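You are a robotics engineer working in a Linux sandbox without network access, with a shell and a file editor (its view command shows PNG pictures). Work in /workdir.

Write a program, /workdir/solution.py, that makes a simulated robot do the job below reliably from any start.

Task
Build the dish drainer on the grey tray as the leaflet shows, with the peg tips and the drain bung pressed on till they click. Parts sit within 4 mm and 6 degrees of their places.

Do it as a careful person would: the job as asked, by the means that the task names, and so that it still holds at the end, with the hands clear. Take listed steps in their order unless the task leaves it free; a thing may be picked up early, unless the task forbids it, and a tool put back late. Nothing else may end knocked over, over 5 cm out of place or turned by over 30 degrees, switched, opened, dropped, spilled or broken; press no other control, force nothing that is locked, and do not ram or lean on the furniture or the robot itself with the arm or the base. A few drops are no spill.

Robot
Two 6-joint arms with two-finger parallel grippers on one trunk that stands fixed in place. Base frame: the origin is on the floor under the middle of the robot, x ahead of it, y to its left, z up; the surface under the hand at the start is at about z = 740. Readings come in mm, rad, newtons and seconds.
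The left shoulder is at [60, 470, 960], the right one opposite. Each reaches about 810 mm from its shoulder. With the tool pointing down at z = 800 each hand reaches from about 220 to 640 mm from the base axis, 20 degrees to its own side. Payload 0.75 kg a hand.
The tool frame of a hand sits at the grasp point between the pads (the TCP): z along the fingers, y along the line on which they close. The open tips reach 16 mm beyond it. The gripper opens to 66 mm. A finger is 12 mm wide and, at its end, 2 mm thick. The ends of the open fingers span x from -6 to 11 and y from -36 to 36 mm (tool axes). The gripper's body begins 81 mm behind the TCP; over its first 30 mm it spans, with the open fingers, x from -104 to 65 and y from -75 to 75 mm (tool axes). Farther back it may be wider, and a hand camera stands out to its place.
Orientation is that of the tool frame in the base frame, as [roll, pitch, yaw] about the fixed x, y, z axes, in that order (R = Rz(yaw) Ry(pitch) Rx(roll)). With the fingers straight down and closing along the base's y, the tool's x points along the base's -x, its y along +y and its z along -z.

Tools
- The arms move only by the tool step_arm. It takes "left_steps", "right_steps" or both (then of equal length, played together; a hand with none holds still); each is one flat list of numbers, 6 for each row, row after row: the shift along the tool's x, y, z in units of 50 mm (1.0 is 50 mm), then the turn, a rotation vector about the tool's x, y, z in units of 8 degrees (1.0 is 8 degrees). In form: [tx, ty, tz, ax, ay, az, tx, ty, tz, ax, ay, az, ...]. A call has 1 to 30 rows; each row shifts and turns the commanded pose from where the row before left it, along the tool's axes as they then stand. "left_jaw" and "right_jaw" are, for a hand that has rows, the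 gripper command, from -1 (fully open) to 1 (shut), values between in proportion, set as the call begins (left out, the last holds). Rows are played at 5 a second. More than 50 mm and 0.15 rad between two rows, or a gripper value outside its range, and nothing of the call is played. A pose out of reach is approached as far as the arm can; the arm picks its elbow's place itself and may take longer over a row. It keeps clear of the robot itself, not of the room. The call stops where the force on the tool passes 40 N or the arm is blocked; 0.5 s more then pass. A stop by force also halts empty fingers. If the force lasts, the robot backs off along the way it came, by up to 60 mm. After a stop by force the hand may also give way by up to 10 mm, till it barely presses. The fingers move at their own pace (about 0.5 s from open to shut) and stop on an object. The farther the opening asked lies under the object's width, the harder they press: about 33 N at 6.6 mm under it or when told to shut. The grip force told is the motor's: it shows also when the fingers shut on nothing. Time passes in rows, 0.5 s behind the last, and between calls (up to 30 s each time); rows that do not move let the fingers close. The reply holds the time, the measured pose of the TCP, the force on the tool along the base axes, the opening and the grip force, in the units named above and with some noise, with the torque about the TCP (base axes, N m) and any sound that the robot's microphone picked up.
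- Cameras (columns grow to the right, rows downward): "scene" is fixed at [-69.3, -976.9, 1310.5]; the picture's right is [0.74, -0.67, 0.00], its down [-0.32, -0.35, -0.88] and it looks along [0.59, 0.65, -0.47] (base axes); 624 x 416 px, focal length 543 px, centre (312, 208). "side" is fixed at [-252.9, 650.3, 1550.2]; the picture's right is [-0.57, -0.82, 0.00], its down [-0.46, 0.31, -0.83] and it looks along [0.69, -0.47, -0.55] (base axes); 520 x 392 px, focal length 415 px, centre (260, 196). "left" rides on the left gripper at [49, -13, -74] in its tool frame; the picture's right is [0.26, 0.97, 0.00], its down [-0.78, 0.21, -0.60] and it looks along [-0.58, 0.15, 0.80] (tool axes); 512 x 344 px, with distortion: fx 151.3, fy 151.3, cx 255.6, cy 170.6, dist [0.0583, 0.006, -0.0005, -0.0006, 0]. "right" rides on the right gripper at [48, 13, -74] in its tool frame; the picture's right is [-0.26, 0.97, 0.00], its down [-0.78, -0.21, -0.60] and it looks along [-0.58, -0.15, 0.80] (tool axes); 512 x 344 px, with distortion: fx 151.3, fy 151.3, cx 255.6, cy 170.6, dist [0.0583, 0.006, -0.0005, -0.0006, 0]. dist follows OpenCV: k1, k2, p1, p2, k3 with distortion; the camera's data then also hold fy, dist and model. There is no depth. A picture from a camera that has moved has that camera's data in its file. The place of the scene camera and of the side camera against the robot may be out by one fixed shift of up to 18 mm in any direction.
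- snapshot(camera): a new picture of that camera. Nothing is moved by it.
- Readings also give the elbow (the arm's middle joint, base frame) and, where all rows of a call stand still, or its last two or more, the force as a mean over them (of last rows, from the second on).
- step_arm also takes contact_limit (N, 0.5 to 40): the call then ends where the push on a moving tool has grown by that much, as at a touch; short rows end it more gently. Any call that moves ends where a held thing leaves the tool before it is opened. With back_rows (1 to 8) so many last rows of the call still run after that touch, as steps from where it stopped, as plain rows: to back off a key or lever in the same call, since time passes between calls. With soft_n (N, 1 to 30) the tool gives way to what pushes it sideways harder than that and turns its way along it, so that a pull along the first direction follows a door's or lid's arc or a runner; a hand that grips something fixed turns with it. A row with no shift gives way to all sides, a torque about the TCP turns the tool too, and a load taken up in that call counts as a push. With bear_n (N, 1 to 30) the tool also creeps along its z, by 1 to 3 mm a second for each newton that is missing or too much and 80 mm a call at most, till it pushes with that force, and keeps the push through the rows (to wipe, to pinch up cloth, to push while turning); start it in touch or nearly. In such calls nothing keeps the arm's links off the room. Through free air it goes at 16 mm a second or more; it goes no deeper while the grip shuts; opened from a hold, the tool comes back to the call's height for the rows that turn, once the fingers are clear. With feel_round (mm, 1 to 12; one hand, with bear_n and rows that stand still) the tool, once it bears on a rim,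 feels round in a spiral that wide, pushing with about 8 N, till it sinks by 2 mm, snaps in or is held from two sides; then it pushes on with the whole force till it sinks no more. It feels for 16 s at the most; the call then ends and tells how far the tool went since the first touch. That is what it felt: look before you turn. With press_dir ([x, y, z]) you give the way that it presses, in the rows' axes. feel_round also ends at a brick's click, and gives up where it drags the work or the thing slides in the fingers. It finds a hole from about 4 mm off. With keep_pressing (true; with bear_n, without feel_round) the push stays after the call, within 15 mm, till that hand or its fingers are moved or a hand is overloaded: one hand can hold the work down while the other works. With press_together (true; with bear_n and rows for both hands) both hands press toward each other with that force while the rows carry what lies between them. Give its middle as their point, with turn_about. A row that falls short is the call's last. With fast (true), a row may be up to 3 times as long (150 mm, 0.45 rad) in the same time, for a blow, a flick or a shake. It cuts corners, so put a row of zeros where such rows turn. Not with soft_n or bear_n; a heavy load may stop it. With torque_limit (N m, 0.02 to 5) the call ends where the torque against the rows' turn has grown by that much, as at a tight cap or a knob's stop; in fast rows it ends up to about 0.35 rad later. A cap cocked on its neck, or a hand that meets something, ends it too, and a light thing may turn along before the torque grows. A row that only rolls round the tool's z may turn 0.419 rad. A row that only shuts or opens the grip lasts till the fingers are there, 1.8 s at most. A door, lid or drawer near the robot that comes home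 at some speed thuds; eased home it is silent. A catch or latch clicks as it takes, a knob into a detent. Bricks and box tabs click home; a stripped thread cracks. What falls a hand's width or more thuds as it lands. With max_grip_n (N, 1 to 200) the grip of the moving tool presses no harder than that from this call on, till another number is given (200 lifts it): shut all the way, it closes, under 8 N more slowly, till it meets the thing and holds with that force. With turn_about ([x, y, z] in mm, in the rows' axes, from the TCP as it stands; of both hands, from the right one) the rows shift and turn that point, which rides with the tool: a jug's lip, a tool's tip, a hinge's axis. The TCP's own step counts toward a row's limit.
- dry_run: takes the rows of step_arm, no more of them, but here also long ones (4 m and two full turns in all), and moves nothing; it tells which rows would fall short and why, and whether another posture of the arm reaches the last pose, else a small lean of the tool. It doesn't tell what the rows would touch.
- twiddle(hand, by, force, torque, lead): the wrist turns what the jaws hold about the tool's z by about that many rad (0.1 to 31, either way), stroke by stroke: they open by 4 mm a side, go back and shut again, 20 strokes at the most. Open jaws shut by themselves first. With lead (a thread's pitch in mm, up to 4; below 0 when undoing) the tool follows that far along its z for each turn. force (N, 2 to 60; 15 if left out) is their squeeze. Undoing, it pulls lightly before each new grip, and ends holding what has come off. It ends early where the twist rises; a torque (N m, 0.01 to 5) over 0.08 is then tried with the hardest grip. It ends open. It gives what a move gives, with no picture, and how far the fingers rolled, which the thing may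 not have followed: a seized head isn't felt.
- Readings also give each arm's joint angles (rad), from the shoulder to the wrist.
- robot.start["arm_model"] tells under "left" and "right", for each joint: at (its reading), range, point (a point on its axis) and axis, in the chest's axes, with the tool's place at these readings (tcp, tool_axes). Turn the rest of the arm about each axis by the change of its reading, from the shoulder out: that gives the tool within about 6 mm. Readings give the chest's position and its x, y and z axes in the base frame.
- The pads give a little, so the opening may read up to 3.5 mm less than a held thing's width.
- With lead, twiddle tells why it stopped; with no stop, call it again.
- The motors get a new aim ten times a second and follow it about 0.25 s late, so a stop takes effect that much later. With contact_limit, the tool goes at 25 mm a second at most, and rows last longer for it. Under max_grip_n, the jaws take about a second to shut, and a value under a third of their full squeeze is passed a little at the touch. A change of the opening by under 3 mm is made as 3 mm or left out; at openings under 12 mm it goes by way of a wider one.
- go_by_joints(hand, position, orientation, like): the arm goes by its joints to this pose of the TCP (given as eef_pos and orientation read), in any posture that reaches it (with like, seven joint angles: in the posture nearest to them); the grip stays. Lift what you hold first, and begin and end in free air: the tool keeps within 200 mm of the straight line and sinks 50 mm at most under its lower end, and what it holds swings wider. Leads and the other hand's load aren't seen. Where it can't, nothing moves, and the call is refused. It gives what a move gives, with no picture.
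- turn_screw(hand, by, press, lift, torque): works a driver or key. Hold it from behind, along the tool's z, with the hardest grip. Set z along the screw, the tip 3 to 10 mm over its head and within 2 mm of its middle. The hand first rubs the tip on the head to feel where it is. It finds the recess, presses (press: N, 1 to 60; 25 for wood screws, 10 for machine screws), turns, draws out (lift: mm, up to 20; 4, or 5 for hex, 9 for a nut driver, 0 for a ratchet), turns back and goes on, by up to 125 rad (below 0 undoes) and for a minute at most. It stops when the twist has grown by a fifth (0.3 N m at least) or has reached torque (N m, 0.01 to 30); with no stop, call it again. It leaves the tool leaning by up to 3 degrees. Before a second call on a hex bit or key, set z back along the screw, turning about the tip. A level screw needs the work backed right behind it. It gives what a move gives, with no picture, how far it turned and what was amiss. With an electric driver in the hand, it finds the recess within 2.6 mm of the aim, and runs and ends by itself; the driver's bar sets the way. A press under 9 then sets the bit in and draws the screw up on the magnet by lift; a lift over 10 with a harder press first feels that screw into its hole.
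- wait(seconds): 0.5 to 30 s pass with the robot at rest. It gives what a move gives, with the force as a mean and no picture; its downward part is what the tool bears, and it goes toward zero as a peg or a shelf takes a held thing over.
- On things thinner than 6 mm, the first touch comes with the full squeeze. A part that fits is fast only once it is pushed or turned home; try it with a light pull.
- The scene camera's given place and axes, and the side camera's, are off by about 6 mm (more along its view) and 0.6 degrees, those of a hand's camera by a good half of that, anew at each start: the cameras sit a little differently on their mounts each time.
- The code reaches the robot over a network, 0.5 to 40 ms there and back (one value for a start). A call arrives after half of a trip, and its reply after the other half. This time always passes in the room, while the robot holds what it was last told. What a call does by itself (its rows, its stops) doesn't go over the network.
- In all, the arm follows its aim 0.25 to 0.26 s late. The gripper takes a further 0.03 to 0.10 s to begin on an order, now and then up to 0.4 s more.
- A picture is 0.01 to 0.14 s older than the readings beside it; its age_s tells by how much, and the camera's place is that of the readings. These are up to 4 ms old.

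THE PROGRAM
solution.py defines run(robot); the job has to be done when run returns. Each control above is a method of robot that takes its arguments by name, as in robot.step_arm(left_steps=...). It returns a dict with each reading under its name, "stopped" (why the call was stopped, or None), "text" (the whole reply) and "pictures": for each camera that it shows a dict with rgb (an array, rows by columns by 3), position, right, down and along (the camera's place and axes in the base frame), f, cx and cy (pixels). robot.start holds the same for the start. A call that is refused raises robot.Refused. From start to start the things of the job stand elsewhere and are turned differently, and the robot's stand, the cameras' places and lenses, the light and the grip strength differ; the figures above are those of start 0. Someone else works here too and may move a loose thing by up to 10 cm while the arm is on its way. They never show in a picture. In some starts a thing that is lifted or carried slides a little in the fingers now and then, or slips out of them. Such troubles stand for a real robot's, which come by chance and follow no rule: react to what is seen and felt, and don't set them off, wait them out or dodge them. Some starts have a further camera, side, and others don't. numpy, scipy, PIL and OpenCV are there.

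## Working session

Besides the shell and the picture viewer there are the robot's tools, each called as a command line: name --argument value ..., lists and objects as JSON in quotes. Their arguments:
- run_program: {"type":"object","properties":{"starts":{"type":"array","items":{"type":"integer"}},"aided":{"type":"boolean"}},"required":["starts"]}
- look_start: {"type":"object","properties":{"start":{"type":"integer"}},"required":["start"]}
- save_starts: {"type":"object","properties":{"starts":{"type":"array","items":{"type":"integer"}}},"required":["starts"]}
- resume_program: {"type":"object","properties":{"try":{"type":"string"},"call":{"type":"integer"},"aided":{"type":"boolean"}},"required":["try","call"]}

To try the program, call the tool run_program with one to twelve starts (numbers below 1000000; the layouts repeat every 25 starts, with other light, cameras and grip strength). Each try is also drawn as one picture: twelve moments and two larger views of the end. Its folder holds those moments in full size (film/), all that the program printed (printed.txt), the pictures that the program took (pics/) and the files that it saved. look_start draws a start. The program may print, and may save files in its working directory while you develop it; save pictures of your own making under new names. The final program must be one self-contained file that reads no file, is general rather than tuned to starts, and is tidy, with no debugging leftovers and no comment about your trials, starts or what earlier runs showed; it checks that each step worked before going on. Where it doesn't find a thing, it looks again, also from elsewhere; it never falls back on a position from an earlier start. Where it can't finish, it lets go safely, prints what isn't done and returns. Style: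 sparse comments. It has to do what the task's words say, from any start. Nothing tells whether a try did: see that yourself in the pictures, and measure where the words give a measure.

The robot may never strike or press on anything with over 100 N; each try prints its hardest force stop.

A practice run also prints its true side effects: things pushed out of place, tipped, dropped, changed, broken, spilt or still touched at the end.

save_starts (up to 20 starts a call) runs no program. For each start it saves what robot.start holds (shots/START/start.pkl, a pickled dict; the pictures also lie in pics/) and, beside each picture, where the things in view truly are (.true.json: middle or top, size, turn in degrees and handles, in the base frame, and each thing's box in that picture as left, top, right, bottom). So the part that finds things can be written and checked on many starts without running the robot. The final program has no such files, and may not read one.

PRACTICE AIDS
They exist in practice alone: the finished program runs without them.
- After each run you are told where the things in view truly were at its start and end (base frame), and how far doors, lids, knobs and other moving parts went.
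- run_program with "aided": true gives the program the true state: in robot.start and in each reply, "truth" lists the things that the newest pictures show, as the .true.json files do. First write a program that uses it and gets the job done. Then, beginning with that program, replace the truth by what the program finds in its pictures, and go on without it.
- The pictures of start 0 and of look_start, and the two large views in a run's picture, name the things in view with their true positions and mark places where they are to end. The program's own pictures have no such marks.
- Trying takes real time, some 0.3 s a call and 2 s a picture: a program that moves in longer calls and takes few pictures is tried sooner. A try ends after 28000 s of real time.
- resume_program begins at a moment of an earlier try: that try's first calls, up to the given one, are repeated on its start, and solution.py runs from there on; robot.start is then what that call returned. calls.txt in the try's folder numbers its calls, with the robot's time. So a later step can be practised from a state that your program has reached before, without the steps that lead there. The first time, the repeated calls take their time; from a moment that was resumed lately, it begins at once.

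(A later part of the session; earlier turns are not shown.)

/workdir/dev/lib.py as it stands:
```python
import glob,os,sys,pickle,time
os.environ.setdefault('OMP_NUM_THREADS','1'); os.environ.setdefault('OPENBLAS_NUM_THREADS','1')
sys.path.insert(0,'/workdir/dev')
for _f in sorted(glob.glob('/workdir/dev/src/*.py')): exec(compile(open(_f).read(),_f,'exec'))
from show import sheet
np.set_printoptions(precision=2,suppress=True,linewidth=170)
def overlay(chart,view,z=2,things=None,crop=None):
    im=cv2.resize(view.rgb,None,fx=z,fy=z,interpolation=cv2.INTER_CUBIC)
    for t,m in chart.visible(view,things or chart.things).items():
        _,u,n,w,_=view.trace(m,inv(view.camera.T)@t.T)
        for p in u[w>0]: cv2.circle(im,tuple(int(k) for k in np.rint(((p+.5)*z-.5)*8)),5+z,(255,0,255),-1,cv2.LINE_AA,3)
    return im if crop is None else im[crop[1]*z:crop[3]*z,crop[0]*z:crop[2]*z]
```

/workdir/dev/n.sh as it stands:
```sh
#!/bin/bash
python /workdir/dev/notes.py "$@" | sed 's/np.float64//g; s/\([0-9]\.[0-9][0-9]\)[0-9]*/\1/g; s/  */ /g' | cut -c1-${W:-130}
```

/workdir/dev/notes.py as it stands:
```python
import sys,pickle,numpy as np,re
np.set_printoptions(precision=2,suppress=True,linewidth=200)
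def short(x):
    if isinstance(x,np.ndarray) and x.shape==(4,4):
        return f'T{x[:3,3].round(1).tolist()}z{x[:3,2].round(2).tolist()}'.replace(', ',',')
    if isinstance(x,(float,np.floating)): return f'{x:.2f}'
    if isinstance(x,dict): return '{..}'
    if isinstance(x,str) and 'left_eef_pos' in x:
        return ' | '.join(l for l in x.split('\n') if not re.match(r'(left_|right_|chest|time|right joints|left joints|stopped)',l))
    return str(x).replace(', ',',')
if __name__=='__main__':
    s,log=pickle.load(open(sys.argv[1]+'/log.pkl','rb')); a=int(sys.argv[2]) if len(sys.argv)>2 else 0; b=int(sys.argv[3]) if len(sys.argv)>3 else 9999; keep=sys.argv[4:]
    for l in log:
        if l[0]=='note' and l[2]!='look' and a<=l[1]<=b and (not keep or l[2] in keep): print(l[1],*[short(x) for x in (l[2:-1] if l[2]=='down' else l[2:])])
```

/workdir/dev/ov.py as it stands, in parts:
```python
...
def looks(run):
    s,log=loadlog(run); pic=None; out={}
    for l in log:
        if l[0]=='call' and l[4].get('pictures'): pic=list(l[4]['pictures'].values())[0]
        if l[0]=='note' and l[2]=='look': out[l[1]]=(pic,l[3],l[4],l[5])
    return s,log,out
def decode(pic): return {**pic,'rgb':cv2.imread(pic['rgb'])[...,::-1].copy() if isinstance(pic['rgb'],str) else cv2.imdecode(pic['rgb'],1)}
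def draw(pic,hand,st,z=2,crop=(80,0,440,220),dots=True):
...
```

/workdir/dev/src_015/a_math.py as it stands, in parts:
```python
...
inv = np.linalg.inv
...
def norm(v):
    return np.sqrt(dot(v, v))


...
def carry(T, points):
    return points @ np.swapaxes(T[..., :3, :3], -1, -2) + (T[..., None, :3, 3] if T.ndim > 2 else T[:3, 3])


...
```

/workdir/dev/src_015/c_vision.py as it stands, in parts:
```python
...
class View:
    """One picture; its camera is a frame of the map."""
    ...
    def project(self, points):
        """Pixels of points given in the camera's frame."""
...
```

```bash
cd /workdir; W=170 dev/n.sh runs/015_start146 296 360; cat dev/src/b_shapes.py | sed -n 1,235p
```

```text
296 released hoop [-0.07 0. 0. ] 1.00 122.54 False
296 plan hoop {..}
326 plan hoop {..}
329 side 2.84 [280 40 180 280 45] 36.83
338 near [0. 0.] [-0.4 0.12 24.43] 0.99
338 setback the hoop is held badly
342 plan hoop {..}
345 side 2.69 [ 0 12 180 0 65] 47.81
348 setback no clear way
350 plan hoop {..}
354 side 2.67 [ 0 12 180 0 65] 49.41
357 setback no clear way
359 plan hoop {..}
FULL = 2 * np.pi
ANY, BRIGHT, DARK, WARM, PALE, COOL, GREEN, RED, LIT = range(9)
TINTS = np.array([[0, 0, 0], [1, 1, 1], [-1, -1, -1], [3, 1, -4], [4, 2.5, -1.5], [-1, -2, 3], [-3, 3, 0], [3, -3, 0]], np.float32) / 3


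class Shape:
    """The edges of a thing that show in a picture, and the solids that hide what lies behind it.

    A mark is a point on an edge: place, direction, the two faces' normals, radius (on a rod's outline),
    length, and how the inside differs in colour across a crease and across the outline (LIT: the upper face is brighter).
    """

    def __init__(self, tint):
        self.tint, self.marks, self.rods = tint, np.zeros((0, 16)), np.zeros((0, 7))
        self.hulls, self.corners, self.probes = [], [], np.zeros((0, 4))

    @property
    def middle(self):
        return (self.probes[:, :3].min(0) + self.probes[:, :3].max(0)) / 2

    @property
    def size(self):
        return np.ptp(self.probes[:, :3], axis=0).max()

    def probe(self, a, b, radius, spacing):
        """Balls along a line, by which the thing's distance from others is taken."""
        points = np.linspace(a, b, int(norm(b - a) / spacing) + 2)
        self.probes = np.unique(np.vstack([self.probes, np.c_[points, np.full(len(points), radius)].round(2)]), axis=0)

    def mark(self, points, along, face, other, radius, length, crease, outline):
        columns = [np.broadcast_to(v, points.shape) for v in (points, along, face, other)]
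        rest = np.tile([radius, length, crease, self.tint if outline is None else outline], (len(points), 1))
        self.marks = np.vstack([self.marks, np.hstack(columns + [rest])])

    def line(self, a, b, face, other, count, crease=ANY, outline=None):
        a, b = np.array(a, float), np.array(b, float)
        along = unit(np.cross(face, other))
        share = (np.arange(count)[:, None] + 0.5) / count
        self.mark(a + (b - a) * share, along, face, other, 0, norm(b - a) / count, crease, outline)

    def ring(self, centre, radius, count, up=1, wall=1, crease=BRIGHT, outline=None, arc=(0, 2 * np.pi)):
        """A round edge of a face that looks up or down; its wall looks outward (1) or inward (-1)."""
        angle = arc[0] + (np.arange(count) + 0.5) / count * (arc[1] - arc[0])
        out = np.c_[np.cos(angle), np.sin(angle), np.zeros(count)]
        other = out if wall > 0 else EZ * up
        self.mark(centre + radius * out, np.cross(EZ * up, out * wall), EZ * up, other, 0,
                  radius * (arc[1] - arc[0]) / count, crease, outline)

    def rod(self, a, b, radius, count, outline=None):
        a, b = np.array(a, float), np.array(b, float)
        self.rods = np.vstack([self.rods, np.r_[a, b, radius]])
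        if radius < 6.5 and norm(b - a) > 8:
            self.probe(a + unit(b - a) * radius, b - unit(b - a) * radius, radius, 5)
        else:
            for angle in np.linspace(0, FULL, int(radius / 2) + 5, endpoint=False):
                out = radius * np.array([np.cos(angle), np.sin(angle), 0])
                self.probe(a + out, b + out, 0, 20)
        for side in (1, -1) if count else ():
            points = a + (b - a) * (np.arange(count)[:, None] + 0.5) / count
            self.mark(points, side * unit(b - a), 0, 0, radius, norm(b - a) / count, ANY, outline)

    def hull(self, corners, spacing=20):
        corners = np.array(corners, float)
        planes = np.unique(ConvexHull(corners).equations.round(4), axis=0)
        self.corners.append(corners)
        self.hulls.append(planes)
        touching = np.abs(corners @ planes[:, :3].T + planes[:, 3]) < 0.05
        for i, j in itertools.combinations(range(len(corners)), 2):
            if (touching[i] & touching[j]).sum() > 1:
                self.probe(corners[i], corners[j], 0, spacing)

    def box(self, low, high, counts):
        self.hull(list(itertools.product(*zip(low, high))))
        for (i, j, k), si, sj in itertools.product(((2, 1, 0), (2, 0, 1), (0, 1, 2)), (0, 1), (0, 1)):
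            a = np.array(low, float)
            a[i], a[j] = (low, high)[si][i], (low, high)[sj][j]
            b = a.copy()
            b[k] = high[k]
            self.line(a, b, np.eye(3)[i] * (2 * si - 1), np.eye(3)[j] * (2 * sj - 1), counts[k], LIT)

    def rounded(self, low, high, radius, z, counts, **style):
        (x0, y0), (x1, y1) = np.add(low, radius), np.subtract(high, radius)
        corners = np.array([(x1, y1, z), (x0, y1, z), (x0, y0, z), (x1, y0, z)], float)
        for i, out in enumerate((EY, -EX, -EY, EX)):
            self.ring(corners[i], radius, 4, arc=(i * np.pi / 2, (i + 1) * np.pi / 2), **style)
            self.line(corners[i] + out * radius, corners[(i + 1) % 4] + out * radius, EZ, out, counts[i % 2], **style)


class D:
    floor, rim_z, rim_x, rim_y, rim_r = 5, 15, 160, 110, 17.4
    pin_r, pin_top, pin_z, pin_h = 4.2, 3, 17, 22
    hx, hy0, hy1, hp, py, pp = -36, -76, 20, 104, 80, 118
    ring_x, ring_y, ring_r, ring_ri, ring_z = 118, -58, 32.2, 28.7, 18
    boss_x, boss_y, boss_r, boss_ri, boss_z = 122, 28, 8, 4, 13.3
    pinhole, hole, peghole = 4.63, 3.2, 6.2
    ho_x0, ho_x1, ho_y, ho_z = -147.4, 64.8, 104, 22
    mat_x0, mat_x1, mat_y0, mat_y1 = -250.3, 77.5, -749, 129.5
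    hoop_w, hoop_z, hoop_c, hoop_r = 48, 88, 23.3, 3
    peg_r, peg_top = 6, 5.2
    tip_r, tip_z, tip_r1, tip_r2, tip_ri, peg_h = 10, 11.4, 10, 8, 6.3, 117.3
    cup_ri, str_t, str_r, knob_r, knob_z, knob_z2 = 25, 4, 3.9, 8.1, 78.7, 87.6
    bung_r, bung_z, bung_r2, bung_h, bung_ri = 12, 11, 5.9, 21.2, 8.3
    fax, faz, fbx, fbz, ffx, ffy, fox, foy, fay = 4.7, 16.4, -4.7, 14.7, -29.4, 7.6, 16.8, 24.3, 2.3


def tray_shape():
    s = Shape(COOL)
    s.rounded((-D.rim_x, -D.rim_y), (D.rim_x, D.rim_y), D.rim_r, D.rim_z, (50, 34), crease=BRIGHT)
    s.hull(list(itertools.product((-156, 156), (-106, 106), (0, D.floor))))
    pins = [(D.hx + g * D.hp, y) for g in (-1, 1) for y in (D.hy0, D.hy1)] + [(g * D.pp, D.py) for g in (-1, 1)]
    for x, y in pins:
        s.rod((x, y, D.floor), (x, y, D.pin_z), D.pin_r, 5, ANY)
        s.ring((x, y, D.pin_h), D.pin_top, 10, outline=BRIGHT)
    s.ring((D.ring_x, D.ring_y, D.ring_z), D.ring_r, 60, outline=BRIGHT)
    s.ring((D.ring_x, D.ring_y, D.ring_z), D.ring_ri, 56, wall=-1)
    s.ring((D.boss_x, D.boss_y, D.boss_z), D.boss_r, 20, outline=BRIGHT)
    s.ring((D.boss_x, D.boss_y, D.boss_z), D.boss_ri, 12, wall=-1)
    s.probes = np.vstack([s.probes, s.marks[:, :4] * [1, 1, 1, 0]])
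    return s


def rail_shape(tint, length, width, height, holes):
    s = Shape(tint)
    s.box((-length / 2, -width / 2, 0), (length / 2, width / 2, height), (50, 5, 4))
    for x, radius in holes:
        s.ring((x, 0, height), radius, 14, wall=-1)
    return s


def bench_shape(mat, holder):
    """The green mat, the packing block on it, or both; from the middle of the hoops."""
    s = Shape(PALE)
    if mat:
        s.rounded((D.mat_x0, D.mat_y0), (D.mat_x1, D.mat_y1), 15, 0, (55, 145), crease=BRIGHT, outline=GREEN)
    if holder:
        s.box((D.ho_x0, -D.ho_y, 0), (D.ho_x1, D.ho_y, D.ho_z), (40, 40, 4))
    return s


def hoop_shape():
    s = Shape(ANY)
    bend = [(D.hoop_w - D.hoop_c * (1 - np.cos(a)), D.hoop_z - D.hoop_c * (1 - np.sin(a))) for a in np.linspace(0, np.pi / 2, 5)]
    half = [(D.hoop_w, 2)] + bend
    path = half + [(-x, z) for x, z in half[::-1]]
    for (x0, z0), (x1, z1) in zip(path, path[1:]):
        s.rod((x0, 0, z0), (x1, 0, z1), D.hoop_r, 24 if np.hypot(x1 - x0, z1 - z0) > 20 else 4)
    for x in (-D.hoop_w, D.hoop_w):
        s.ring((x, 0, 0.6), 1.9, 8, up=-1, crease=ANY)
        s.probe(np.array([x, 0, 3]), np.array([x, 0, 4]), D.hoop_r, 5)
    return s


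def stack_shape(tint, *steps):
    """A round thing from its steps: bottom, top, and the radius at each of the two."""
    s = Shape(tint)
    for z0, z1, r0, r1 in steps:
        count, inner = int(r0 * 1.2) + 16, ANY if z0 else None
        s.rod((0, 0, z0), (0, 0, z1), (r0 + r1) / 2, int((z1 - z0) / 3) + 1, inner)
        s.ring((0, 0, z0), r0, count, up=-1, crease=LIT, outline=inner)
        s.ring((0, 0, z1), r1, count, crease=LIT, outline=inner)
    return s


def finger_shape(side):
    """From the pad's plane; it looks toward -y if side is 1."""
    s, flip = Shape(DARK), np.array([1, side, 1])
    tip, heel, back, knee = np.array([(D.fax, 0, D.faz), (D.fbx, 0, D.fbz), (D.ffx, D.ffy, -60), (D.fox, D.foy, -38)]) * flip
    thick = EY * side * D.fay
    s.hull([tip, heel, back, knee, tip + thick, heel + thick, flip * (18.7, 5.7, -40), flip * (-20, 25, -60)])
    s.hull([flip * (x, y, z) for x, z in ((18.7, -39), (25, -44), (27.5, -51), (25, -58), (19.5, -61), (-19, -60)) for y in (6, 24)])
    s.hull([flip * c for c in itertools.product((-20, 19.5), (7, 25), (-81, -60))])
    for a, b, out, count in ((tip + thick, blend_points(tip + thick, knee, 0.55), EY * side + EX, 16), (tip, heel, EZ, 4),
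                             (heel, blend_points(heel, back, 0.85), -EX - EY * side, 20)):
        eye = np.array([48, -side * 20, -74]) - a
        along = unit(b - a) * np.sign(np.cross(b - a, eye) @ out)
        s.mark(a + (b - a) * (np.arange(count)[:, None] + 0.5) / count, along, unit(eye), unit(eye), 0, norm(b - a) / count, DARK, DARK)
    return s


def blocks_shape(spacing, *blocks):
    s = Shape(ANY)
    for spans in blocks:
        s.hull(list(itertools.product(*spans)), spacing)
    return s


def room_shape():
    """The table, the mat and the leaflet, from the middle of the hoops."""
    s = blocks_shape(1e4, ((-330, 600), (-1200, 1200), (-60, TABLE_Z - MAT_Z)), ((D.mat_x0, D.mat_x1), (D.mat_y0, D.mat_y1), (-20, 0)))
    s.hull([(x, y, z) for x, z in ((115, -10), (400, -10), (255, 280), (400, 280)) for y in (-480, 50)], 1e4)
    return s


def blend_points(a, b, share):
    return a + (b - a) * share


def make_shapes():
    cup = stack_shape(COOL, (0, 72, 28, 28))
    cup.ring((0, 0, 72), D.cup_ri, 40, wall=-1)
    tip = stack_shape(RED, (0, D.tip_z, D.tip_r, D.tip_r), (D.tip_z, 16, D.tip_r1, D.tip_r2))
    tip.ring((0, 0, 0), D.tip_ri, 20, up=-1, wall=-1)
    bung = stack_shape(DARK, (0, D.bung_z, D.bung_r, D.bung_r), (D.bung_z, D.bung_h, D.bung_r2, D.bung_r2))
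    bung.ring((0, 0, 0), D.bung_ri, 20, up=-1, wall=-1)
    return {
        'bench': bench_shape(True, True), 'mat': bench_shape(True, False), 'holder': bench_shape(False, True),
        'tray': tray_shape(), 'hoop': hoop_shape(), 'cup': cup, 'tip': tip, 'bung': bung,
        'hoop rail': rail_shape(PALE, 230, 22, 22, [(x, D.hole) for x in range(-85, 86, 34)] + [(x, D.pinhole) for x in (-D.hp, D.hp)]),
        'peg rail': rail_shape(WARM, 260, 26, 24, [(x, D.peghole) for x in (-85, 0, 85)] + [(x, D.pinhole) for x in (-D.pp, D.pp)]),
        'peg': stack_shape(ANY, (0, D.peg_h, D.peg_r, D.peg_r)),
        'strainer': stack_shape(ANY, (0, D.str_t, 24, 24), (D.str_t, D.knob_z, D.str_r, D.str_r), (D.knob_z, D.knob_z2, D.knob_r, D.knob_r)),
        'finger+': finger_shape(1), 'finger-': finger_shape(-1), 'room': room_shape(),
        'stand': blocks_shape(1e4, ((-200, 195), (-660, 660), (600, 840))),
        'forearm': blocks_shape(40, ((-42, 42), (-45, 45), (-30, 300))),
        'palm': blocks_shape(25, ((-36, 27), (-78, 78), (-120, -79)), ((-110, -30), (-28, 28), (-160, -100)),
                             ((20, 68), (-32, 32), (-100, -65)), ((-42, 42), (-45, 45), (-245, -120)))}


SHAPES = make_shapes()


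def squeezed(kind, share):
    """The shape of a soft round thing that is pressed along y to that share of its width."""
    shape = copy.deepcopy(SHAPES[kind])
    shape.marks[:, [1, 4, 12]] *= share
    shape.rods[:, 6] *= share
    return shape


def placed(kind, T, margin=0):
    return SimpleNamespace(T=T, shape=SHAPES[kind], margin=margin)


def hand_parts(opening, T=np.eye(4), margin=0):
    return [placed(kind, T @ pose(EY * side * opening / 2), margin) for kind, side in (('palm', 0), ('finger+', 1), ('finger-', -1))]
```

```bash
cd /workdir; cat dev/h18.py; cat dev/ov.py; python dev/h18.py runs/015_start141 runs/015_start135 runs/015_start149 2>&1 | cut -c1-200 | head -120
```

```text
# hoop fits: estimated miss of both feet (hoop frame, near foot first) at each stop
import sys; sys.path.insert(0,'/workdir/dev')
from lib import *
for run in sys.argv[1:]:
    s,log=pickle.load(open(run+'/log.pkl','rb')); cur=None; LK={h:Links(s,h) for h in('left','right')}
    for l in log:
        if l[0]=='call' and 'left_width' in l[4]: rep=l[4]
        if l[0]!='note': continue
        if l[2]=='look': st=l[4]
        if l[2]=='plan': cur=l[3]=='hoop' and 'passing' not in l[4]; arm=l[4]['arm']; tries=[]
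        if l[2]=='near' and cur: tries.append([])
        if l[2]=='down' and cur and tries:
            A=st['arms'][arm]; T=LK[arm].tool(LK[arm].angles(rep,arm)+A['bias'])@inv(A['T'])@st['things'][A['held']][1]
            cam=(inv(T)@A['camera'])[:3,3]; f=np.sign(cam[0]); T=T@pose(turn=EZ*np.pi*(f<0)); cam=cam*[f,f,1]
            holes=np.vstack([carry(t[1],np.array([(x,0,22.) for x in range(-85,86,34)])) for t in st['things'] if t[0]=='hoop rail'])
            feet=carry(T,np.array([(48,0,0.),(-48,0,0)])); e=np.array([(p-holes[np.argmin(norm(holes[:,:2]-p[:2]))])@T[:3,:3] for p in feet])
            tries[-1].append((l[4][2],e,T[2,:2]/DEG))
        if l[2] in('released','setback') and cur:
            if tries and tries[-1]:
                t=tries[-1]; k=[x for x in t if x[0]<16]
                fm=lambda x:f"z{x[0]:5.1f} x{x[1][:,0].mean():5.1f} near{x[1][0,1]:5.1f} far{x[1][1,1]:5.1f} dz{x[1][0,2]-x[1][1,2]:5.1f}"
                print(run[-2:],l[1],arm[0],cam.round(0),len(tries),l[2][:3],'first',fm(t[0]),*(['| in',fm(k[0]),'|',fm(k[-1])] if k else []))
            cur=None
import sys; sys.path.insert(0,'/workdir/dev')
from lib import *
def loadlog(run):
    s,log=pickle.load(open(run+'/log.pkl','rb')); F=[f for f in sorted(glob.glob(run+'/pics/*.png'),key=lambda f:int(os.path.basename(f).split('_')[0])) if '/000_' not in f]
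    for l in log:
        for p in (l[4].get('pictures') or {}).values() if l[0]=='call' else ():
            if isinstance(p['rgb'],int): p['rgb']=F[p['rgb']]
    return s,log
def looks(run):
    s,log=loadlog(run); pic=None; out={}
    for l in log:
        if l[0]=='call' and l[4].get('pictures'): pic=list(l[4]['pictures'].values())[0]
        if l[0]=='note' and l[2]=='look': out[l[1]]=(pic,l[3],l[4],l[5])
    return s,log,out
def decode(pic): return {**pic,'rgb':cv2.imread(pic['rgb'])[...,::-1].copy() if isinstance(pic['rgb'],str) else cv2.imdecode(pic['rgb'],1)}
def draw(pic,hand,st,z=2,crop=(80,0,440,220),dots=True):
    c=Chart(); v=View(decode(pic),SimpleNamespace(T=st['arms'][hand]['camera']))
    for k,T,m,sh in st['things']:
        t=Thing(c,k,None,T,[1]*6); t.margin=1.5 if 'finger' in k else -.3
    im=cv2.resize(v.rgb,None,fx=z,fy=z,interpolation=cv2.INTER_CUBIC)
    if dots:
      for t,m in c.visible(v,c.things).items():
        _,u,n,w,_=v.trace(m,inv(v.camera.T)@t.T)
        for p in u[w>0]: cv2.circle(im,tuple(int(k) for k in np.rint(((p+.5)*z-.5)*8)),4+z,(255,0,255),-1,cv2.LINE_AA,3)
    return im[crop[1]*z:crop[3]*z,crop[0]*z:crop[2]*z]
if __name__=='__main__':
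    s,log,L=looks(sys.argv[1]); ns=[max(k for k in L if k<=int(a.rstrip('r'))) for a in sys.argv[2:]]
    sheet([draw(*L[n][:3],dots=not a.endswith('r')) for n,a in zip(ns,sys.argv[2:])],2 if len(ns)<7 else 3,'dev/v/a.png',labels=ns)
41 187 r [ 28. -39. 184.] 1 rel first z 19.0 x  0.1 near  0.1 far  0.3 dz -0.1 | in z 15.0 x  0.2 near  0.2 far  0.3 dz -0.1 | z  0.7 x -0.3 near -0.8 far -0.9 dz -0.3
41 224 r [ 47.  33. 177.] 1 rel first z 19.0 x  1.6 near -1.5 far -0.9 dz  0.8 | in z 13.0 x  1.1 near -1.6 far -1.0 dz  0.8 | z -0.6 x  0.9 near -1.3 far -0.8 dz  0.9
41 262 r [ 48.  32. 175.] 1 rel first z 19.6 x  0.2 near -0.1 far -0.5 dz  0.4 | in z 12.6 x  0.2 near -0.7 far -0.9 dz  0.5 | z -0.3 x  0.0 near -0.9 far -1.3 dz  0.6
41 297 r [ 47.  32. 175.] 1 rel first z 19.5 x -0.2 near -0.4 far -0.1 dz  0.3 | in z 12.7 x -0.1 near -0.9 far -0.5 dz  0.6 | z -0.4 x  0.6 near -0.9 far -0.6 dz  0.7
41 413 r [ 47.  62. 136.] 8 set first z 21.3 x -2.8 near -1.4 far -1.4 dz  0.2
41 520 r [ 50.  62. 129.] 8 set first z 22.1 x -4.3 near -2.1 far -2.2 dz  0.1
41 638 r [ 86. -60. 123.] 8 set first z 22.4 x -0.0 near  3.4 far  3.6 dz -0.3
41 729 r [ 82. -67. 115.] 8 set first z 21.3 x -1.7 near  3.3 far  3.3 dz -0.3
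41 794 r [ 32.  21. 168.] 1 rel first z 19.9 x -0.7 near  0.5 far  0.6 dz -0.4 | in z 13.4 x -0.3 near  0.7 far  0.7 dz -0.4 | z  0.4 x -0.3 near  0.6 far  0.5 dz -0.4
41 878 r [ 44.  50. 162.] 4 rel first z 18.7 x -0.2 near -2.5 far -1.9 dz  0.6 | in z 12.9 x  0.1 near -2.4 far -2.1 dz  0.5 | z -1.0 x  1.7 near -2.8 far -2.4 dz  1.1
35 297 r [ 49.  37. 178.] 1 rel first z 19.4 x  1.1 near -0.5 far -0.7 dz -0.6 | in z 15.5 x  1.3 near -0.3 far -0.6 dz -0.4 | z -1.0 x  1.1 near -0.7 far -1.0 dz -0.7
35 375 r [ 50.  35. 176.] 5 rel first z 19.5 x  0.9 near  0.7 far  0.7 dz -0.2 | in z 13.4 x  0.5 near  0.2 far  0.1 dz -0.5 | z  0.1 x  0.5 near  0.4 far  0.5 dz -0.4
35 415 r [ 51.  41. 175.] 1 rel first z 19.5 x  0.8 near -0.1 far -0.5 dz -0.7 | in z 13.5 x  0.6 near -0.5 far -0.3 dz -0.4 | z -0.2 x  0.5 near -1.0 far -1.3 dz -0.5
35 497 r [ 98. -43. 130.] 1 set first z 19.2 x -0.7 near  0.7 far  0.6 dz  0.4 | in z 12.1 x -1.2 near  0.8 far  0.8 dz  0.4 | z  2.5 x -1.6 near  1.8 far  2.2 dz -0.0
35 545 r [ 96. -48. 126.] 3 rel first z 19.1 x  3.1 near  0.3 far  0.4 dz  0.9 | in z 13.4 x  3.0 near  0.4 far  0.5 dz  1.0 | z  0.0 x  2.7 near  0.6 far  0.4 dz  0.6
35 642 r [ 99. -48. 128.] 2 set first z 16.8 x -2.5 near  0.7 far  0.5 dz  0.0 | in z 11.2 x -4.1 near  0.7 far  0.2 dz -0.4 | z  2.6 x -2.6 near  1.6 far  1.4 dz -0.0
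35 794 r [ 98. -50. 130.] 2 set first z 21.6 x  0.8 near  1.6 far  1.8 dz  1.1 | in z 13.2 x -0.6 near  1.8 far  1.8 dz  1.1 | z  2.2 x -1.6 near  2.3 far  2.5 dz  0.5
35 822 r [ 96. -44. 125.] 1 rel first z 20.4 x  0.7 near  0.6 far  0.6 dz  0.9 | in z 13.5 x  0.4 near  0.8 far  0.9 dz  0.7 | z  1.5 x  0.6 near  1.3 far  1.1 dz  0.6
35 875 r [ 49.  35. 172.] 1 rel first z 17.9 x  0.7 near -0.7 far -0.7 dz -0.3 | in z 15.1 x  1.2 near -1.7 far -2.0 dz -0.3 | z -1.2 x  2.1 near -1.8 far -2.6 dz  0.2
49 275 r [ 51.  35. 178.] 1 rel first z 19.3 x  1.0 near -0.6 far -0.4 dz  0.3 | in z 15.9 x  1.3 near -0.6 far -0.4 dz  0.4 | z -0.9 x  1.5 near -1.1 far -0.9 dz  0.5
49 311 r [ 53.  36. 177.] 1 rel first z 19.8 x  0.5 near  0.2 far  0.1 dz -0.1 | in z 12.5 x  0.8 near  0.2 far  0.0 dz  0.3 | z -0.3 x  0.9 near  0.0 far -0.1 dz  0.1
49 353 r [ 52.  36. 179.] 1 rel first z 19.4 x  0.5 near -0.3 far -0.6 dz  0.1 | in z 15.7 x  0.8 near -0.3 far -0.7 dz  0.3 | z -1.1 x  1.1 near  0.2 far -0.2 dz  0.2
49 476 r [ 98. -55. 105.] 8 set first z 23.2 x  1.3 near  3.7 far  4.3 dz -0.2
49 561 r [ 96. -60.  96.] 8 set first z 22.8 x -0.5 near  3.2 far  3.1 dz  0.5
49 746 r [ 98. -56. 124.] 8 rel first z 21.4 x  0.5 near  2.0 far  1.9 dz  0.5 | in z 13.3 x  0.2 near  2.2 far  2.1 dz -0.2 | z  0.9 x  0.1 near  2.6 far  2.5 dz -0.4
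49 880 r [102. -54. 124.] 8 rel first z 19.4 x -0.1 near  1.6 far  1.7 dz -0.2 | in z 12.9 x  0.1 near  1.7 far  1.7 dz  0.0 | z  0.9 x -0.0 near  1.7 far  1.8 dz -0.3
49 976 r [103. -47. 141.] 5 rel first z 19.3 x  0.9 near  2.2 far  2.1 dz  0.0 | in z 12.6 x  0.3 near  2.0 far  1.6 dz -0.1 | z  0.3 x  0.8 near  2.2 far  1.9 dz  0.0
```

```bash
cd /workdir; cat dev/z8.py; cat dev/src/c_vision.py
```

```text
# z8.py RUN:n ... : first hover look of the hoop fit that ended at call n; overview + both feet
import sys; sys.path.insert(0,'/workdir/dev')
from ov import *
rows=[]
for a in sys.argv[1:]:
    r,n=a.split(':'); n=int(n); s,log,L=looks(glob.glob('runs/'+r.replace('_','_start'))[0])
    p=max(l[1] for l in log if l[0]=='note' and l[2]=='plan' and l[1]<n); k=min(l[1] for l in log if l[0]=='note' and l[2]=='near' and l[1]>p)
    n=max(j for j in L if j<=k); pic,hand,st,_=L[n]
    t=st['things'][st['arms'][hand]['held']]; v=View(decode(pic),SimpleNamespace(T=st['arms'][hand]['camera']))
    im=[cv2.resize(draw(pic,hand,st,1,(0,0,512,260),0),None,fx=1,fy=1)]
    cv2.putText(im[0],f'{a} @{n}',(4,14),0,.5,(255,255,0),1)
    for f in sorted([(-48,0,6),(48,0,6)],key=lambda f:norm(carry(inv(v.camera.T)@t[1],np.array(f,float)))):
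        c=np.clip(v.project(carry(inv(v.camera.T)@t[1],np.array(f,float))),26,(486,318)).astype(int)
        for d in (1,0): im.append(draw(pic,hand,st,5,(c[0]-26,c[1]-26,c[0]+26,c[1]+26),d))
    rows.append(np.hstack(im))
cv2.imwrite('dev/v/a.png',np.vstack(rows)[...,::-1])
SWELL = 0.3  # pixels by which blur and light can make a thing look stouter or slimmer
USUAL = {'mat': 0.78, 'holder': 0.72, 'tray': 0.66, 'hoop rail': 0.78, 'peg rail': 0.78, 'hoop': 0.54, 'peg': 0.58,
         'tip': 0.72, 'bung': 0.6, 'cup': 0.7, 'strainer': 0.6, 'finger+': 0.8, 'finger-': 0.8}


def outline(marks, eye, up):
    """Where the marks lie as seen from the eye, their outward directions, their tints and how plainly they face it."""
    points, along, radius = marks[:, :3], marks[:, 3:6], marks[:, 12]
    sight = eye[..., None, :] - points
    across = sight - along * dot(sight, along)[..., None]
    slants = np.array([dot(unit(sight), marks[:, k:k + 3]) for k in (6, 9)])
    first, second = slants > 0.04
    plain = np.where((slants > 0.04) & (slants < 0.15), 0.3, 1).prod(0)
    lean, across = np.minimum(radius / np.maximum(norm(across), 1e-6), 1)[..., None], unit(across)
    points = points + radius[:, None] * (across * lean + cross(along, across) * np.sqrt(1 - lean ** 2))
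    along = np.where((first | (radius > 0))[..., None], along, -along)
    tint = np.where(first & second, marks[:, 14], marks[:, 15]).astype(int)
    light = first * (up @ marks[:, 6:9].T) - second * (up @ marks[:, 9:12].T)
    tint = np.where(tint == LIT, BRIGHT * (light > 0.4) + DARK * (light < -0.4), tint)
    tint[(tint == PALE) & (np.abs(light) < 0.7)] = WARM
    return points, along, tint, plain * (first | second | ((radius > 0) & (lean[..., 0] < 0.85)))


def hidden(eye, points, things):
    """Which points have a solid between them and the eye."""
    far = norm(points - eye)
    rays = (points - eye) / far[:, None]
    result = np.zeros(len(points), bool)
    rods = [np.zeros((0, 8))]
    if not len(points):
        return result
    for thing in things:
        T, grow = thing.T, thing.margin
        for planes in thing.shape.hulls:
            normals = planes[:, :3] @ T[:3, :3].T
            height = normals @ (eye - T[:3, 3]) + planes[:, 3] - grow
            rate = normals @ rays.T + 1e-9
            meets = -height[:, None] / rate
            enter = np.where(rate < 0, meets, 0).max(0)
            result |= (enter < np.where(rate > 0, meets, 1e9).min(0)) & (enter < far - 0.5)
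        own = thing.shape.rods
        if len(own):
            rods.append(np.hstack([carry(T, own[:, :3]), carry(T, own[:, 3:6]), own[:, 6:] * (1, 0) + grow]))
    rods = np.vstack(rods)
    length, axis = norm(rods[:, 3:6] - rods[:, :3]), unit(rods[:, 3:6] - rods[:, :3])
    height = dot(eye - rods[:, :3], axis)
    aside = eye - rods[:, :3] - axis * height[:, None]
    rate, b = rays @ axis.T + 1e-9, rays @ aside.T
    a = 1 - rate * rate + 1e-9
    root = b * b - a * (dot(aside, aside) - rods[:, 6] ** 2)
    i, j = np.nonzero(root > 0)
    a, b, root = a[i, j], b[i, j], np.sqrt(root[i, j])
    ends = np.array([-rods[j, 7] - height[j], length[j] + rods[j, 7] - height[j]]) / rate[i, j]
    enter, leave = np.maximum((-b - root) / a, ends.min(0)), np.minimum((root - b) / a, ends.max(0))
    result[i[(enter < leave) & (leave > 0) & (enter < far[i] - 0.5)]] = True
    return result


def edge_strength(change, tint):
    """From 0 to 1: how much a relative change of colour, going outward, is like the expected edge."""
    size = np.sqrt(np.abs(2 * dot(change, change) - 5 * dot(change, TINTS[BRIGHT]) ** 2))
    agrees = np.clip(0.5 - dot(change, TINTS[tint]) / (0.25 * size + 0.004), 0.1, 1)
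    return size ** 2 / (size ** 2 + 0.035 ** 2) * np.where(tint == ANY, np.float32(0.8), agrees)


@functools.lru_cache(4)
def smoothed(view):
    return cv2.GaussianBlur(view.rgb.astype(np.float32), (0, 0), 0.55)


@functools.lru_cache(4)
def slopes(view, blur):
    soft = cv2.GaussianBlur(np.log(smoothed(view) + 40), (0, 0), blur)
    return [cv2.Sobel(soft, cv2.CV_32F, i, 1 - i, ksize=1, scale=0.2 + 0.25 * blur) for i in (1, 0)]


class View:
    """One picture; its camera is a frame of the map."""

    def __init__(self, picture, camera):
        self.camera, self.rgb = camera, picture['rgb']
        self.focal = np.array([picture['f'], picture.get('fy', picture['f'])])
        self.centre = np.array([picture['cx'], picture['cy']])
        self.lens = np.array(picture.get('dist', np.zeros(5)), float)
        self.clear = np.pad(np.ones(np.subtract(self.rgb.shape[:2], 6), np.uint8), 3)
        self.fingers, self.blockers = [], []

    def frozen(self, ground, explained):
        """The same picture, with the camera fixed to the ground and with the fingers and the explained pixels struck out."""
        result = copy.copy(self)
        result.camera, result.clear = Fixture(ground, self.camera.T), self.clear.copy()
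        result.fingers = [placed(finger.kind, finger.T, finger.margin) for finger in self.fingers]
        result.clear[tuple(explained.round().astype(int).T[::-1])] = 0
        for finger in self.fingers:
            for corners in finger.shape.corners:
                points = carry(inv(self.camera.T) @ finger.T, (corners[:, None] + corners).reshape(-1, 3) / 2)
                outline_pixels = cv2.convexHull(self.project(points[points[:, 2] > 5]).clip(-999, 999).astype(np.int32))
                cv2.fillConvexPoly(result.clear, outline_pixels, 0)
        result.clear = cv2.erode(result.clear, np.ones((7, 7), np.uint8))
        return result

    def project(self, points):
        """Pixels of points given in the camera's frame."""
        depth = np.maximum(points[..., 2], 1e-3)
        x, y = np.clip(points[..., 0] / depth, -4, 4), np.clip(points[..., 1] / depth, -4, 4)
        r = x * x + y * y
        k1, k2, p1, p2, _ = self.lens.tolist()
        gain = 1 + r * (k1 + r * k2) + 2 * p1 * y + 2 * p2 * x
        (fx, fy), (cx, cy) = self.focal.tolist(), self.centre.tolist()
        return np.stack([(x * gain + p2 * r) * fx + cx, (y * gain + p1 * r) * fy + cy], -1)

    def contains(self, pixels):
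        found = cv2.remap(self.clear, np.array(pixels, np.float32, ndmin=3), None, cv2.INTER_NEAREST) if pixels.size else np.zeros(0)
        return found.reshape(pixels.shape[:-1]) > 0

    def trace(self, marks, relative):
        """Marks of a thing at poses relative to the camera: points, pixels, outward normals, weights and tints."""
        eye = -dot(np.swapaxes(relative[..., :3, :3], -1, -2), relative[..., None, :3, 3])
        points, along, tint, facing = outline(marks, eye, self.camera.T[2, :3] @ relative[..., :3, :3])
        seen = carry(relative, points)
        pixels = self.project(seen)
        step = (self.project(carry(relative, points + along * 0.1)) - pixels) * 10
        weight = np.minimum(norm(step) * marks[:, 13] / 3, 1) * facing * (self.contains(pixels) & (seen[..., 2] > 8))
        return seen, pixels, unit(step)[..., ::-1] * [-1, 1], weight, tint

    def pushes(self, seen, pixels, normals):
        """How far outward the marks move in the picture for a shift along each of the camera's axes."""
        return np.stack([dot(self.project(seen + axis * 0.05) - pixels, normals) / 0.05 for axis in np.eye(3)], 1)

    def nearest_edges(self, pixels, normals, tint, spread):
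        """For each mark: how far outward the likeliest edge lies, and its strength."""
        reach = np.ceil(2.5 * spread.max()) + 1
        steps = np.arange(-reach, reach + 0.1, 0.5)
        grid = pixels[:, None] + normals[:, None] * steps[:, None]
        sideways = (normals[:, ::-1] * [-0.9, 0.9])[:, None]
        profile = sum(cv2.remap(smoothed(self), (grid + k * sideways).astype(np.float32), None, cv2.INTER_CUBIC,
                                borderMode=cv2.BORDER_REPLICATE) for k in (-1, 0, 1)) / 3
        change, steps = profile[:, 2:] - profile[:, :-2], steps[1:-1]
        size = norm(change)
        worth = edge_strength(change / (profile[:, 1:-1] + 40), tint[:, None])
        worth[:, 1:-1] *= (size[:, 1:-1] >= size[:, :-2]) & (size[:, 1:-1] > size[:, 2:])
        best = np.argmax((worth * np.exp(-0.5 * (steps / spread[:, None]) ** 2))[:, 1:-1], axis=1) + 1
        rows = np.arange(len(best))
        a, b, c = (size[rows, best + k] for k in (-1, 0, 1))
        return steps[best] + 0.25 * np.clip((a - c) / np.minimum(a - 2 * b + c, -1e-6), -1, 1), worth[rows, best]

    def response(self, pixels, normals, tint, blur):
        """Edge strength right at the pixels, in the picture blurred so far."""
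        gx, gy = (cv2.remap(g, pixels.astype(np.float32), None, cv2.INTER_LINEAR) for g in slopes(self, blur))
        nx, ny = normals[..., :1].astype(np.float32), normals[..., 1:].astype(np.float32)
        across, along = gx * nx + gy * ny, gx * ny - gy * nx
        return edge_strength(across, tint) / (1 + 4 * dot(along, along) / (dot(across, across) + 1e-9))

    def darkness(self, thing):
        """From 0 to 1: how much of a thing's inside is far darker than the picture's bright parts."""
        shape = thing.shape
        pixels = self.project(carry(inv(self.camera.T) @ thing.T, blend_points(shape.middle, shape.probes[:, :3], 0.5)))
        inner = cv2.remap(smoothed(self), np.float32([pixels]), None, cv2.INTER_LINEAR, borderMode=cv2.BORDER_REPLICATE).max(-1)
        return np.clip(4 - 5 * inner / np.percentile(self.rgb[:120:4, ::4].max(-1), 80), 0, 1).mean()

    def votes(self, kind, T, shifts, blur):
        """The summed edge strength of a thing at pose T, for each shift, and how much of it showed."""
        back, shape = inv(self.camera.T), SHAPES[kind]
        seen, pixels, normals, weight, tint = self.trace(shape.marks[::2], back @ T)
        shown = (weight > 0) & ~hidden(0 * EZ, seen, [placed(kind, back @ T, -0.3)])
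        if not shown.any():
            return np.zeros(len(shifts)), 0
        centre = carry(T, shape.middle)
        moves = self.project(carry(back, centre + shifts)) - self.project(carry(back, centre))
        return self.response(pixels[shown] + moves[:, None], normals[shown], tint[shown], blur) @ weight[shown], weight[shown].sum()


class Fixture:
    """A pose that goes with a frame and has no errors of its own."""

    def __init__(self, parent, T):
        self.parent, self.local, self.twists = parent, inv(parent.T) @ T, parent.twists

    @property
    def T(self):
        return self.parent.T @ self.local


class Frame:
    """A pose in a parent frame, with six error states in the map: shifts and turns about a pivot."""
    shape, margin = None, -0.3

    def __init__(self, chart, parent, local, sigma):
        self.chart, self.states = chart, chart.allot(6)
        self.attach(parent, local, sigma)

    def attach(self, parent, local, sigma, pivot=None):
        self.parent, self.local = parent, local
        self.pivot = np.zeros(3) if pivot is None else carry(inv(local), np.asarray(pivot, float))
        self.chart.reset(self.states, sigma)

    @property
    def T(self):
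        return self.local if self.parent is None else self.parent.T @ self.local

    def twists(self):
        """The frame's twist in the world for each state of the map."""
        if self.parent is None:
            result, axes = np.zeros((6, len(self.chart.cov))), np.eye(3)
        else:
            result, axes = self.parent.twists(), self.parent.T[:3, :3].T
        result[:3, self.states[:3]] = axes.T
        result[:, self.states[3:]] = screw(axes, carry(self.T, self.pivot))
        return result

    def correct(self, change):
        move = spin(change[3:], carry(self.local, self.pivot))
        move[:3, 3] += change[:3]
        self.local = move @ self.local

    def loosen(self, sigma):
        self.chart.cov[self.states, self.states] += np.square(sigma)


class Thing(Frame):
    def __init__(self, chart, kind, parent, local, sigma):
        super().__init__(chart, parent, local, sigma)
        self.kind, self.shape = kind, SHAPES[kind]
        self.match = self.shown = 0
        self.lost, self.level = False, 1
        chart.things.append(self)


class Chart:
    """The map: frames, their joint covariance, and how a picture corrects them."""

    def __init__(self):
        self.cov, self.owners, self.things = np.zeros((0, 0)), [], []
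        self.random = np.random.default_rng(0)

    def allot(self, count):
        first = len(self.cov)
        self.cov = np.pad(self.cov, (0, count))
        return np.arange(first, first + count)

    def reset(self, states, sigma):
        self.cov[states, :] = self.cov[:, states] = 0
        self.cov[states, states] = np.square(sigma)

    def shift(self, change):
        for owner in self.owners + self.things:
            if change[owner.states].any():
                owner.correct(change[owner.states])

    def save(self):
        return self.cov.copy(), [(owner, dict(vars(owner))) for owner in self.owners + self.things]

    def restore(self, saved):
        self.cov = saved[0].copy()
        for owner, values in saved[1]:
            vars(owner).update(values)

    def register(self, view, things, good=0.85, least=0.62, tries=3):
        """Fits things whose common place in the picture is unsure; keeps the best of some tries, if any will do."""
        before = best = self.save()
        for attempt in range(tries + 1):
            self.restore(before)
            self.fit(view, things, self.search(view, things, 700 * attempt) if attempt else None, (4, 3, 2, 1.5, 1.2, 1, 1))
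            if quality(things) > least:
                best, least = self.save(), quality(things) + 0.02
            if least > good:
                break
        self.restore(best)
        return best is not before

    def relative_twists(self, view, thing):
        """How the thing moves in the camera's frame with each state."""
        back = inv(view.camera.T)
        adjoint = np.zeros((6, 6))
        adjoint[:3, :3] = adjoint[3:, 3:] = back[:3, :3]
        adjoint[:3, 3:] = cross(back[:3, 3], back[:3, :3].T).T
        return adjoint @ (thing.twists() - view.camera.twists())

    def visible(self, view, things):
        """For each thing, the marks that should show."""
        camera = view.camera.T
        traces = [view.trace(t.shape.marks, inv(camera) @ t.T) for t in things]
        points = np.vstack([tr[0][tr[3] > 0] for tr in traces])
        owner = np.concatenate([np.full((tr[3] > 0).sum(), t.margin > 0) for t, tr in zip(things, traces)])
        covered = np.zeros(len(points), bool)
        solid = [t for t in self.things if t.margin < 0 and (t in things or not t.lost)]
        covered[~owner] = hidden(camera[:3, 3], carry(camera, points[~owner]), solid + view.fingers + view.blockers)
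        covered[owner] = hidden(camera[:3, 3], carry(camera, points[owner]), solid)
        result, first = {}, 0
        for thing, tr in zip(things, traces):
            marks = thing.shape.marks[tr[3] > 0]
            result[thing], first = marks[~covered[first:first + len(marks)]], first + len(marks)
        return result

    def search(self, view, things, count=1200):
        """Moves the things together to where their edges agree best, as far as their uncertainty allows."""
        camera = inv(view.camera.T)
        traces = [view.trace(m, camera @ t.T) for t, m in self.visible(view, things).items()]
        seen, pixels, normals, weight, tint = (np.concatenate(x) for x in zip(*traces))
        if len(seen) < 12 or weight.sum() < 3:
            return
        pick = self.random.choice(len(seen), min(160, (weight > 0).sum()), replace=False, p=weight / weight.sum())
        twists, middle = self.relative_twists(view, things[0]), seen[pick].mean(0)
        twists[:3] += cross(twists[3:].T, middle).T
        cov = twists @ self.cov @ twists.T + np.diag([1e-4] * 3 + [1e-9] * 3)
        root = np.linalg.cholesky(cov)

        def place(draws):
            moves = draws @ root.T
            return view.project(carry(np.float32(pose(moves[:, :3] + middle, moves[:, 3:])), np.float32(seen[pick] - middle)))

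        draws = self.random.normal(size=(count, 6))
        spread = np.median(norm(place(draws[:30]) - pixels[pick]))
        for blur in (5, 3.5, 2.4, 1.6, 1.1, 0.8, 0.8):
            if blur > max(0.6 * spread, 1.1):
                continue
            at = place(draws)
            score = np.where(view.contains(at), view.response(at, normals[pick], tint[pick], blur), 0.25).mean(1)
            best = draws[np.argsort(0.004 * dot(draws, draws) - score)[:count // 40]]
            parents = best[self.random.integers(len(best), size=(2, count // 2))]
            draws = parents[0] + self.random.normal(size=(count // 2, 1)) * 0.25 * (parents[1] - parents[0])
            draws += self.random.normal(size=draws.shape) * self.random.uniform(0.2, 1.5, (len(draws), 1)) * min(blur / spread, 0.6)
            draws[:len(best)] = best
        moved = self.cov @ twists.T @ np.linalg.solve(cov, root @ best[0])
        self.shift(moved)
        return moved

    def fit(self, view, things=None, moved=None, spreads=(2.5, 2, 1.5, 1.2, 1, 1), keep=True):
        """Corrects the map by the picture's edges. Each thing is told how much of it showed and matched."""
        things = self.things if things is None else things
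        moved = np.zeros(len(self.cov)) if moved is None else moved
        for turn, spread in enumerate(spreads):
            if turn in (0, len(spreads) - 2):
                for thing in things:
                    thing.match = thing.shown = 0
                shown = {t: m for t, m in self.visible(view, things).items() if len(m) > 5}
                if not shown:
                    return
                twists = np.array([self.relative_twists(view, t) for t in shown])
                active = np.flatnonzero(twists.any(axis=(0, 1)))
                twists, size, cov = twists[..., active], len(active), self.cov[:, active]
            camera = inv(view.camera.T)
            traces = [view.trace(m, camera @ t.T) for t, m in shown.items()]
            seen, pixels, normals, weight, tint = (np.concatenate(x) for x in zip(*traces))
            gap, strength = view.nearest_edges(pixels, normals, tint, np.full(len(pixels), spread))
            push = view.pushes(seen, pixels, normals)
            rows = np.hstack([push, cross(seen, push)])
            ends = np.cumsum([0] + [len(m) for m in shown.values()])
            change = np.zeros(len(moved))
            for _ in range(2):
                info, pull = np.zeros((size, size)), np.zeros(size)
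                for thing, A, a, b in zip(shown, twists, ends, ends[1:]):
                    J, w = rows[a:b], weight[a:b]
                    miss = gap[a:b] - J @ (A @ change[active])
                    thing.shown, ways = w.sum(), w[:, None] * shown[thing][:, 3:6] ** 2
                    ways *= (ways.sum(0) + 3) ** -0.5
                    thing.match = (strength[a:b] * np.exp(-(miss / 0.9) ** 2)) @ ways.sum(1) / max(ways.sum(), 1e-6)
                    w = w * strength[a:b] / (1 + (miss / (0.7 * spread)) ** 2) ** 2 / 0.8 ** 2
                    weighted = (J - w @ J / (w.sum() + SWELL ** -2)).T * w
                    own = weighted @ J
                    slack = np.hstack([np.eye(6, 3) * 0.15, screw(np.eye(3), seen[a:b].mean(0)) * 0.001])
                    damp = inv(np.eye(6) + own @ slack @ slack.T)
                    info += A.T @ (damp @ own) @ A
                    pull += A.T @ (damp @ weighted @ gap[a:b])
                shrink = np.eye(size) + info @ cov[active]
                change = cov @ np.linalg.solve(shrink, pull + info @ moved[active]) - moved
            self.shift(change)
            moved = moved + change
        if keep:
            drop = cov @ np.linalg.solve(shrink, info) @ cov.T
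            self.cov = self.cov - (drop + drop.T) / 2


def moved_marks(marks, T):
    result = marks.copy()
    result[:, :3] = carry(T, marks[:, :3])
    result[:, 3:12] = (marks[:, 3:12].reshape(-1, 3, 3) @ T[:3, :3].T).reshape(-1, 9)
    return result


def quality(things):
    """How well the things matched, where 1 is usual."""
    return sum(t.match * t.shown / (USUAL[t.kind] * t.level) for t in things) / (sum(t.shown for t in things) + 3)
```

```bash
cd /workdir; W=150 dev/n.sh runs/015_start149 353 480 plan side near down setback | head -60
```

```text
353 plan hoop {..}
382 plan hoop {..}
387 side 5.62 [260 26 290 285 65] 8.39
402 near [0. 0.] [ 0.65 0.29 24.56] 0.97
403 down 19.50 [ 1.35 1.51 23.2 ] [ 3.1 -0.6 6. ]
411 near [0. 0.] [-0.19 0.04 23.82] 1.07
412 down 19.50 [ 0.87 1.06 22.58] [ 3.3 -0.9 5.6]
424 near [ 1.44 -0.7 ] [ 1.89 -0.53 23.96] 1.02
425 down 19.50 [ 0.61 0.18 21.9 ] [-6.3 -1.5 7. ]
431 near [-1.44 0.7 ] [-1.42 0.45 24.81] 1.03
432 down 19.50 [-1.89 2.53 22.07] [-4.3 -1.5 7.5]
440 near [1.33 0.89] [ 1.05 0.89 24.28] 0.98
441 down 19.50 [-0.76 2.2 21.98] [-6.8 -0.1 7.9]
453 near [-1.33 -0.89] [-0.13 -0.8 24.43] 0.91
454 down 19.50 [-0.1 0.67 23.24] [4.2 0.6 6. ]
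466 near [ 0.11 -1.6 ] [ 0.44 -1.99 24.71] 0.95
467 down 19.50 [ 0.01 0.22 23.26] [ 1.1 -0.7 5.4]
475 near [-0.11 1.6 ] [ 0.15 1.9 25.14] 0.99
476 down 19.50 [ 1.24 3.86 23.18] [-4.3 -0.7 4.6]
476 setback the hoop did not go in
480 plan hoop {..}
```

```bash
cd /workdir; cat > dev/z10.py <<'E'
# z10.py RUN:n ... : own camera's last look before call n; both feet zoomed
import sys; sys.path.insert(0,'/workdir/dev')
from ov import *
rows=[]
for a in sys.argv[1:]:
    r,n=a.split(':'); n=int(n); s,log,L=looks(glob.glob('runs/'+r.replace('_','_start'))[0])
    n=max(j for j in L if j<=n and L[j][2]['arms'][L[j][1]]['held'] is not None); pic,hand,st,_=L[n]
    t=st['things'][st['arms'][hand]['held']]; v=View(decode(pic),SimpleNamespace(T=st['arms'][hand]['camera']))
    im=[draw(pic,hand,st,1,(0,0,512,270),0)]
    cv2.putText(im[0],f'{a} @{n}',(4,14),0,.5,(255,255,0),1)
    for f in sorted([(-48,0,2),(48,0,2)],key=lambda f:norm(carry(inv(v.camera.T)@t[1],np.array(f,float)))):
        c=np.clip(v.project(carry(inv(v.camera.T)@t[1],np.array(f,float))),15,(497,329)).astype(int)
        for d in (1,0): im.append(draw(pic,hand,st,9,(c[0]-15,c[1]-15,c[0]+15,c[1]+15),d))
    rows.append(np.hstack(im))
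cv2.imwrite('dev/v/a.png',np.vstack(rows)[...,::-1])
E
python dev/z10.py 015_149:402 015_149:475 015_141:345 015_141:560
```

```text
(no output)
```

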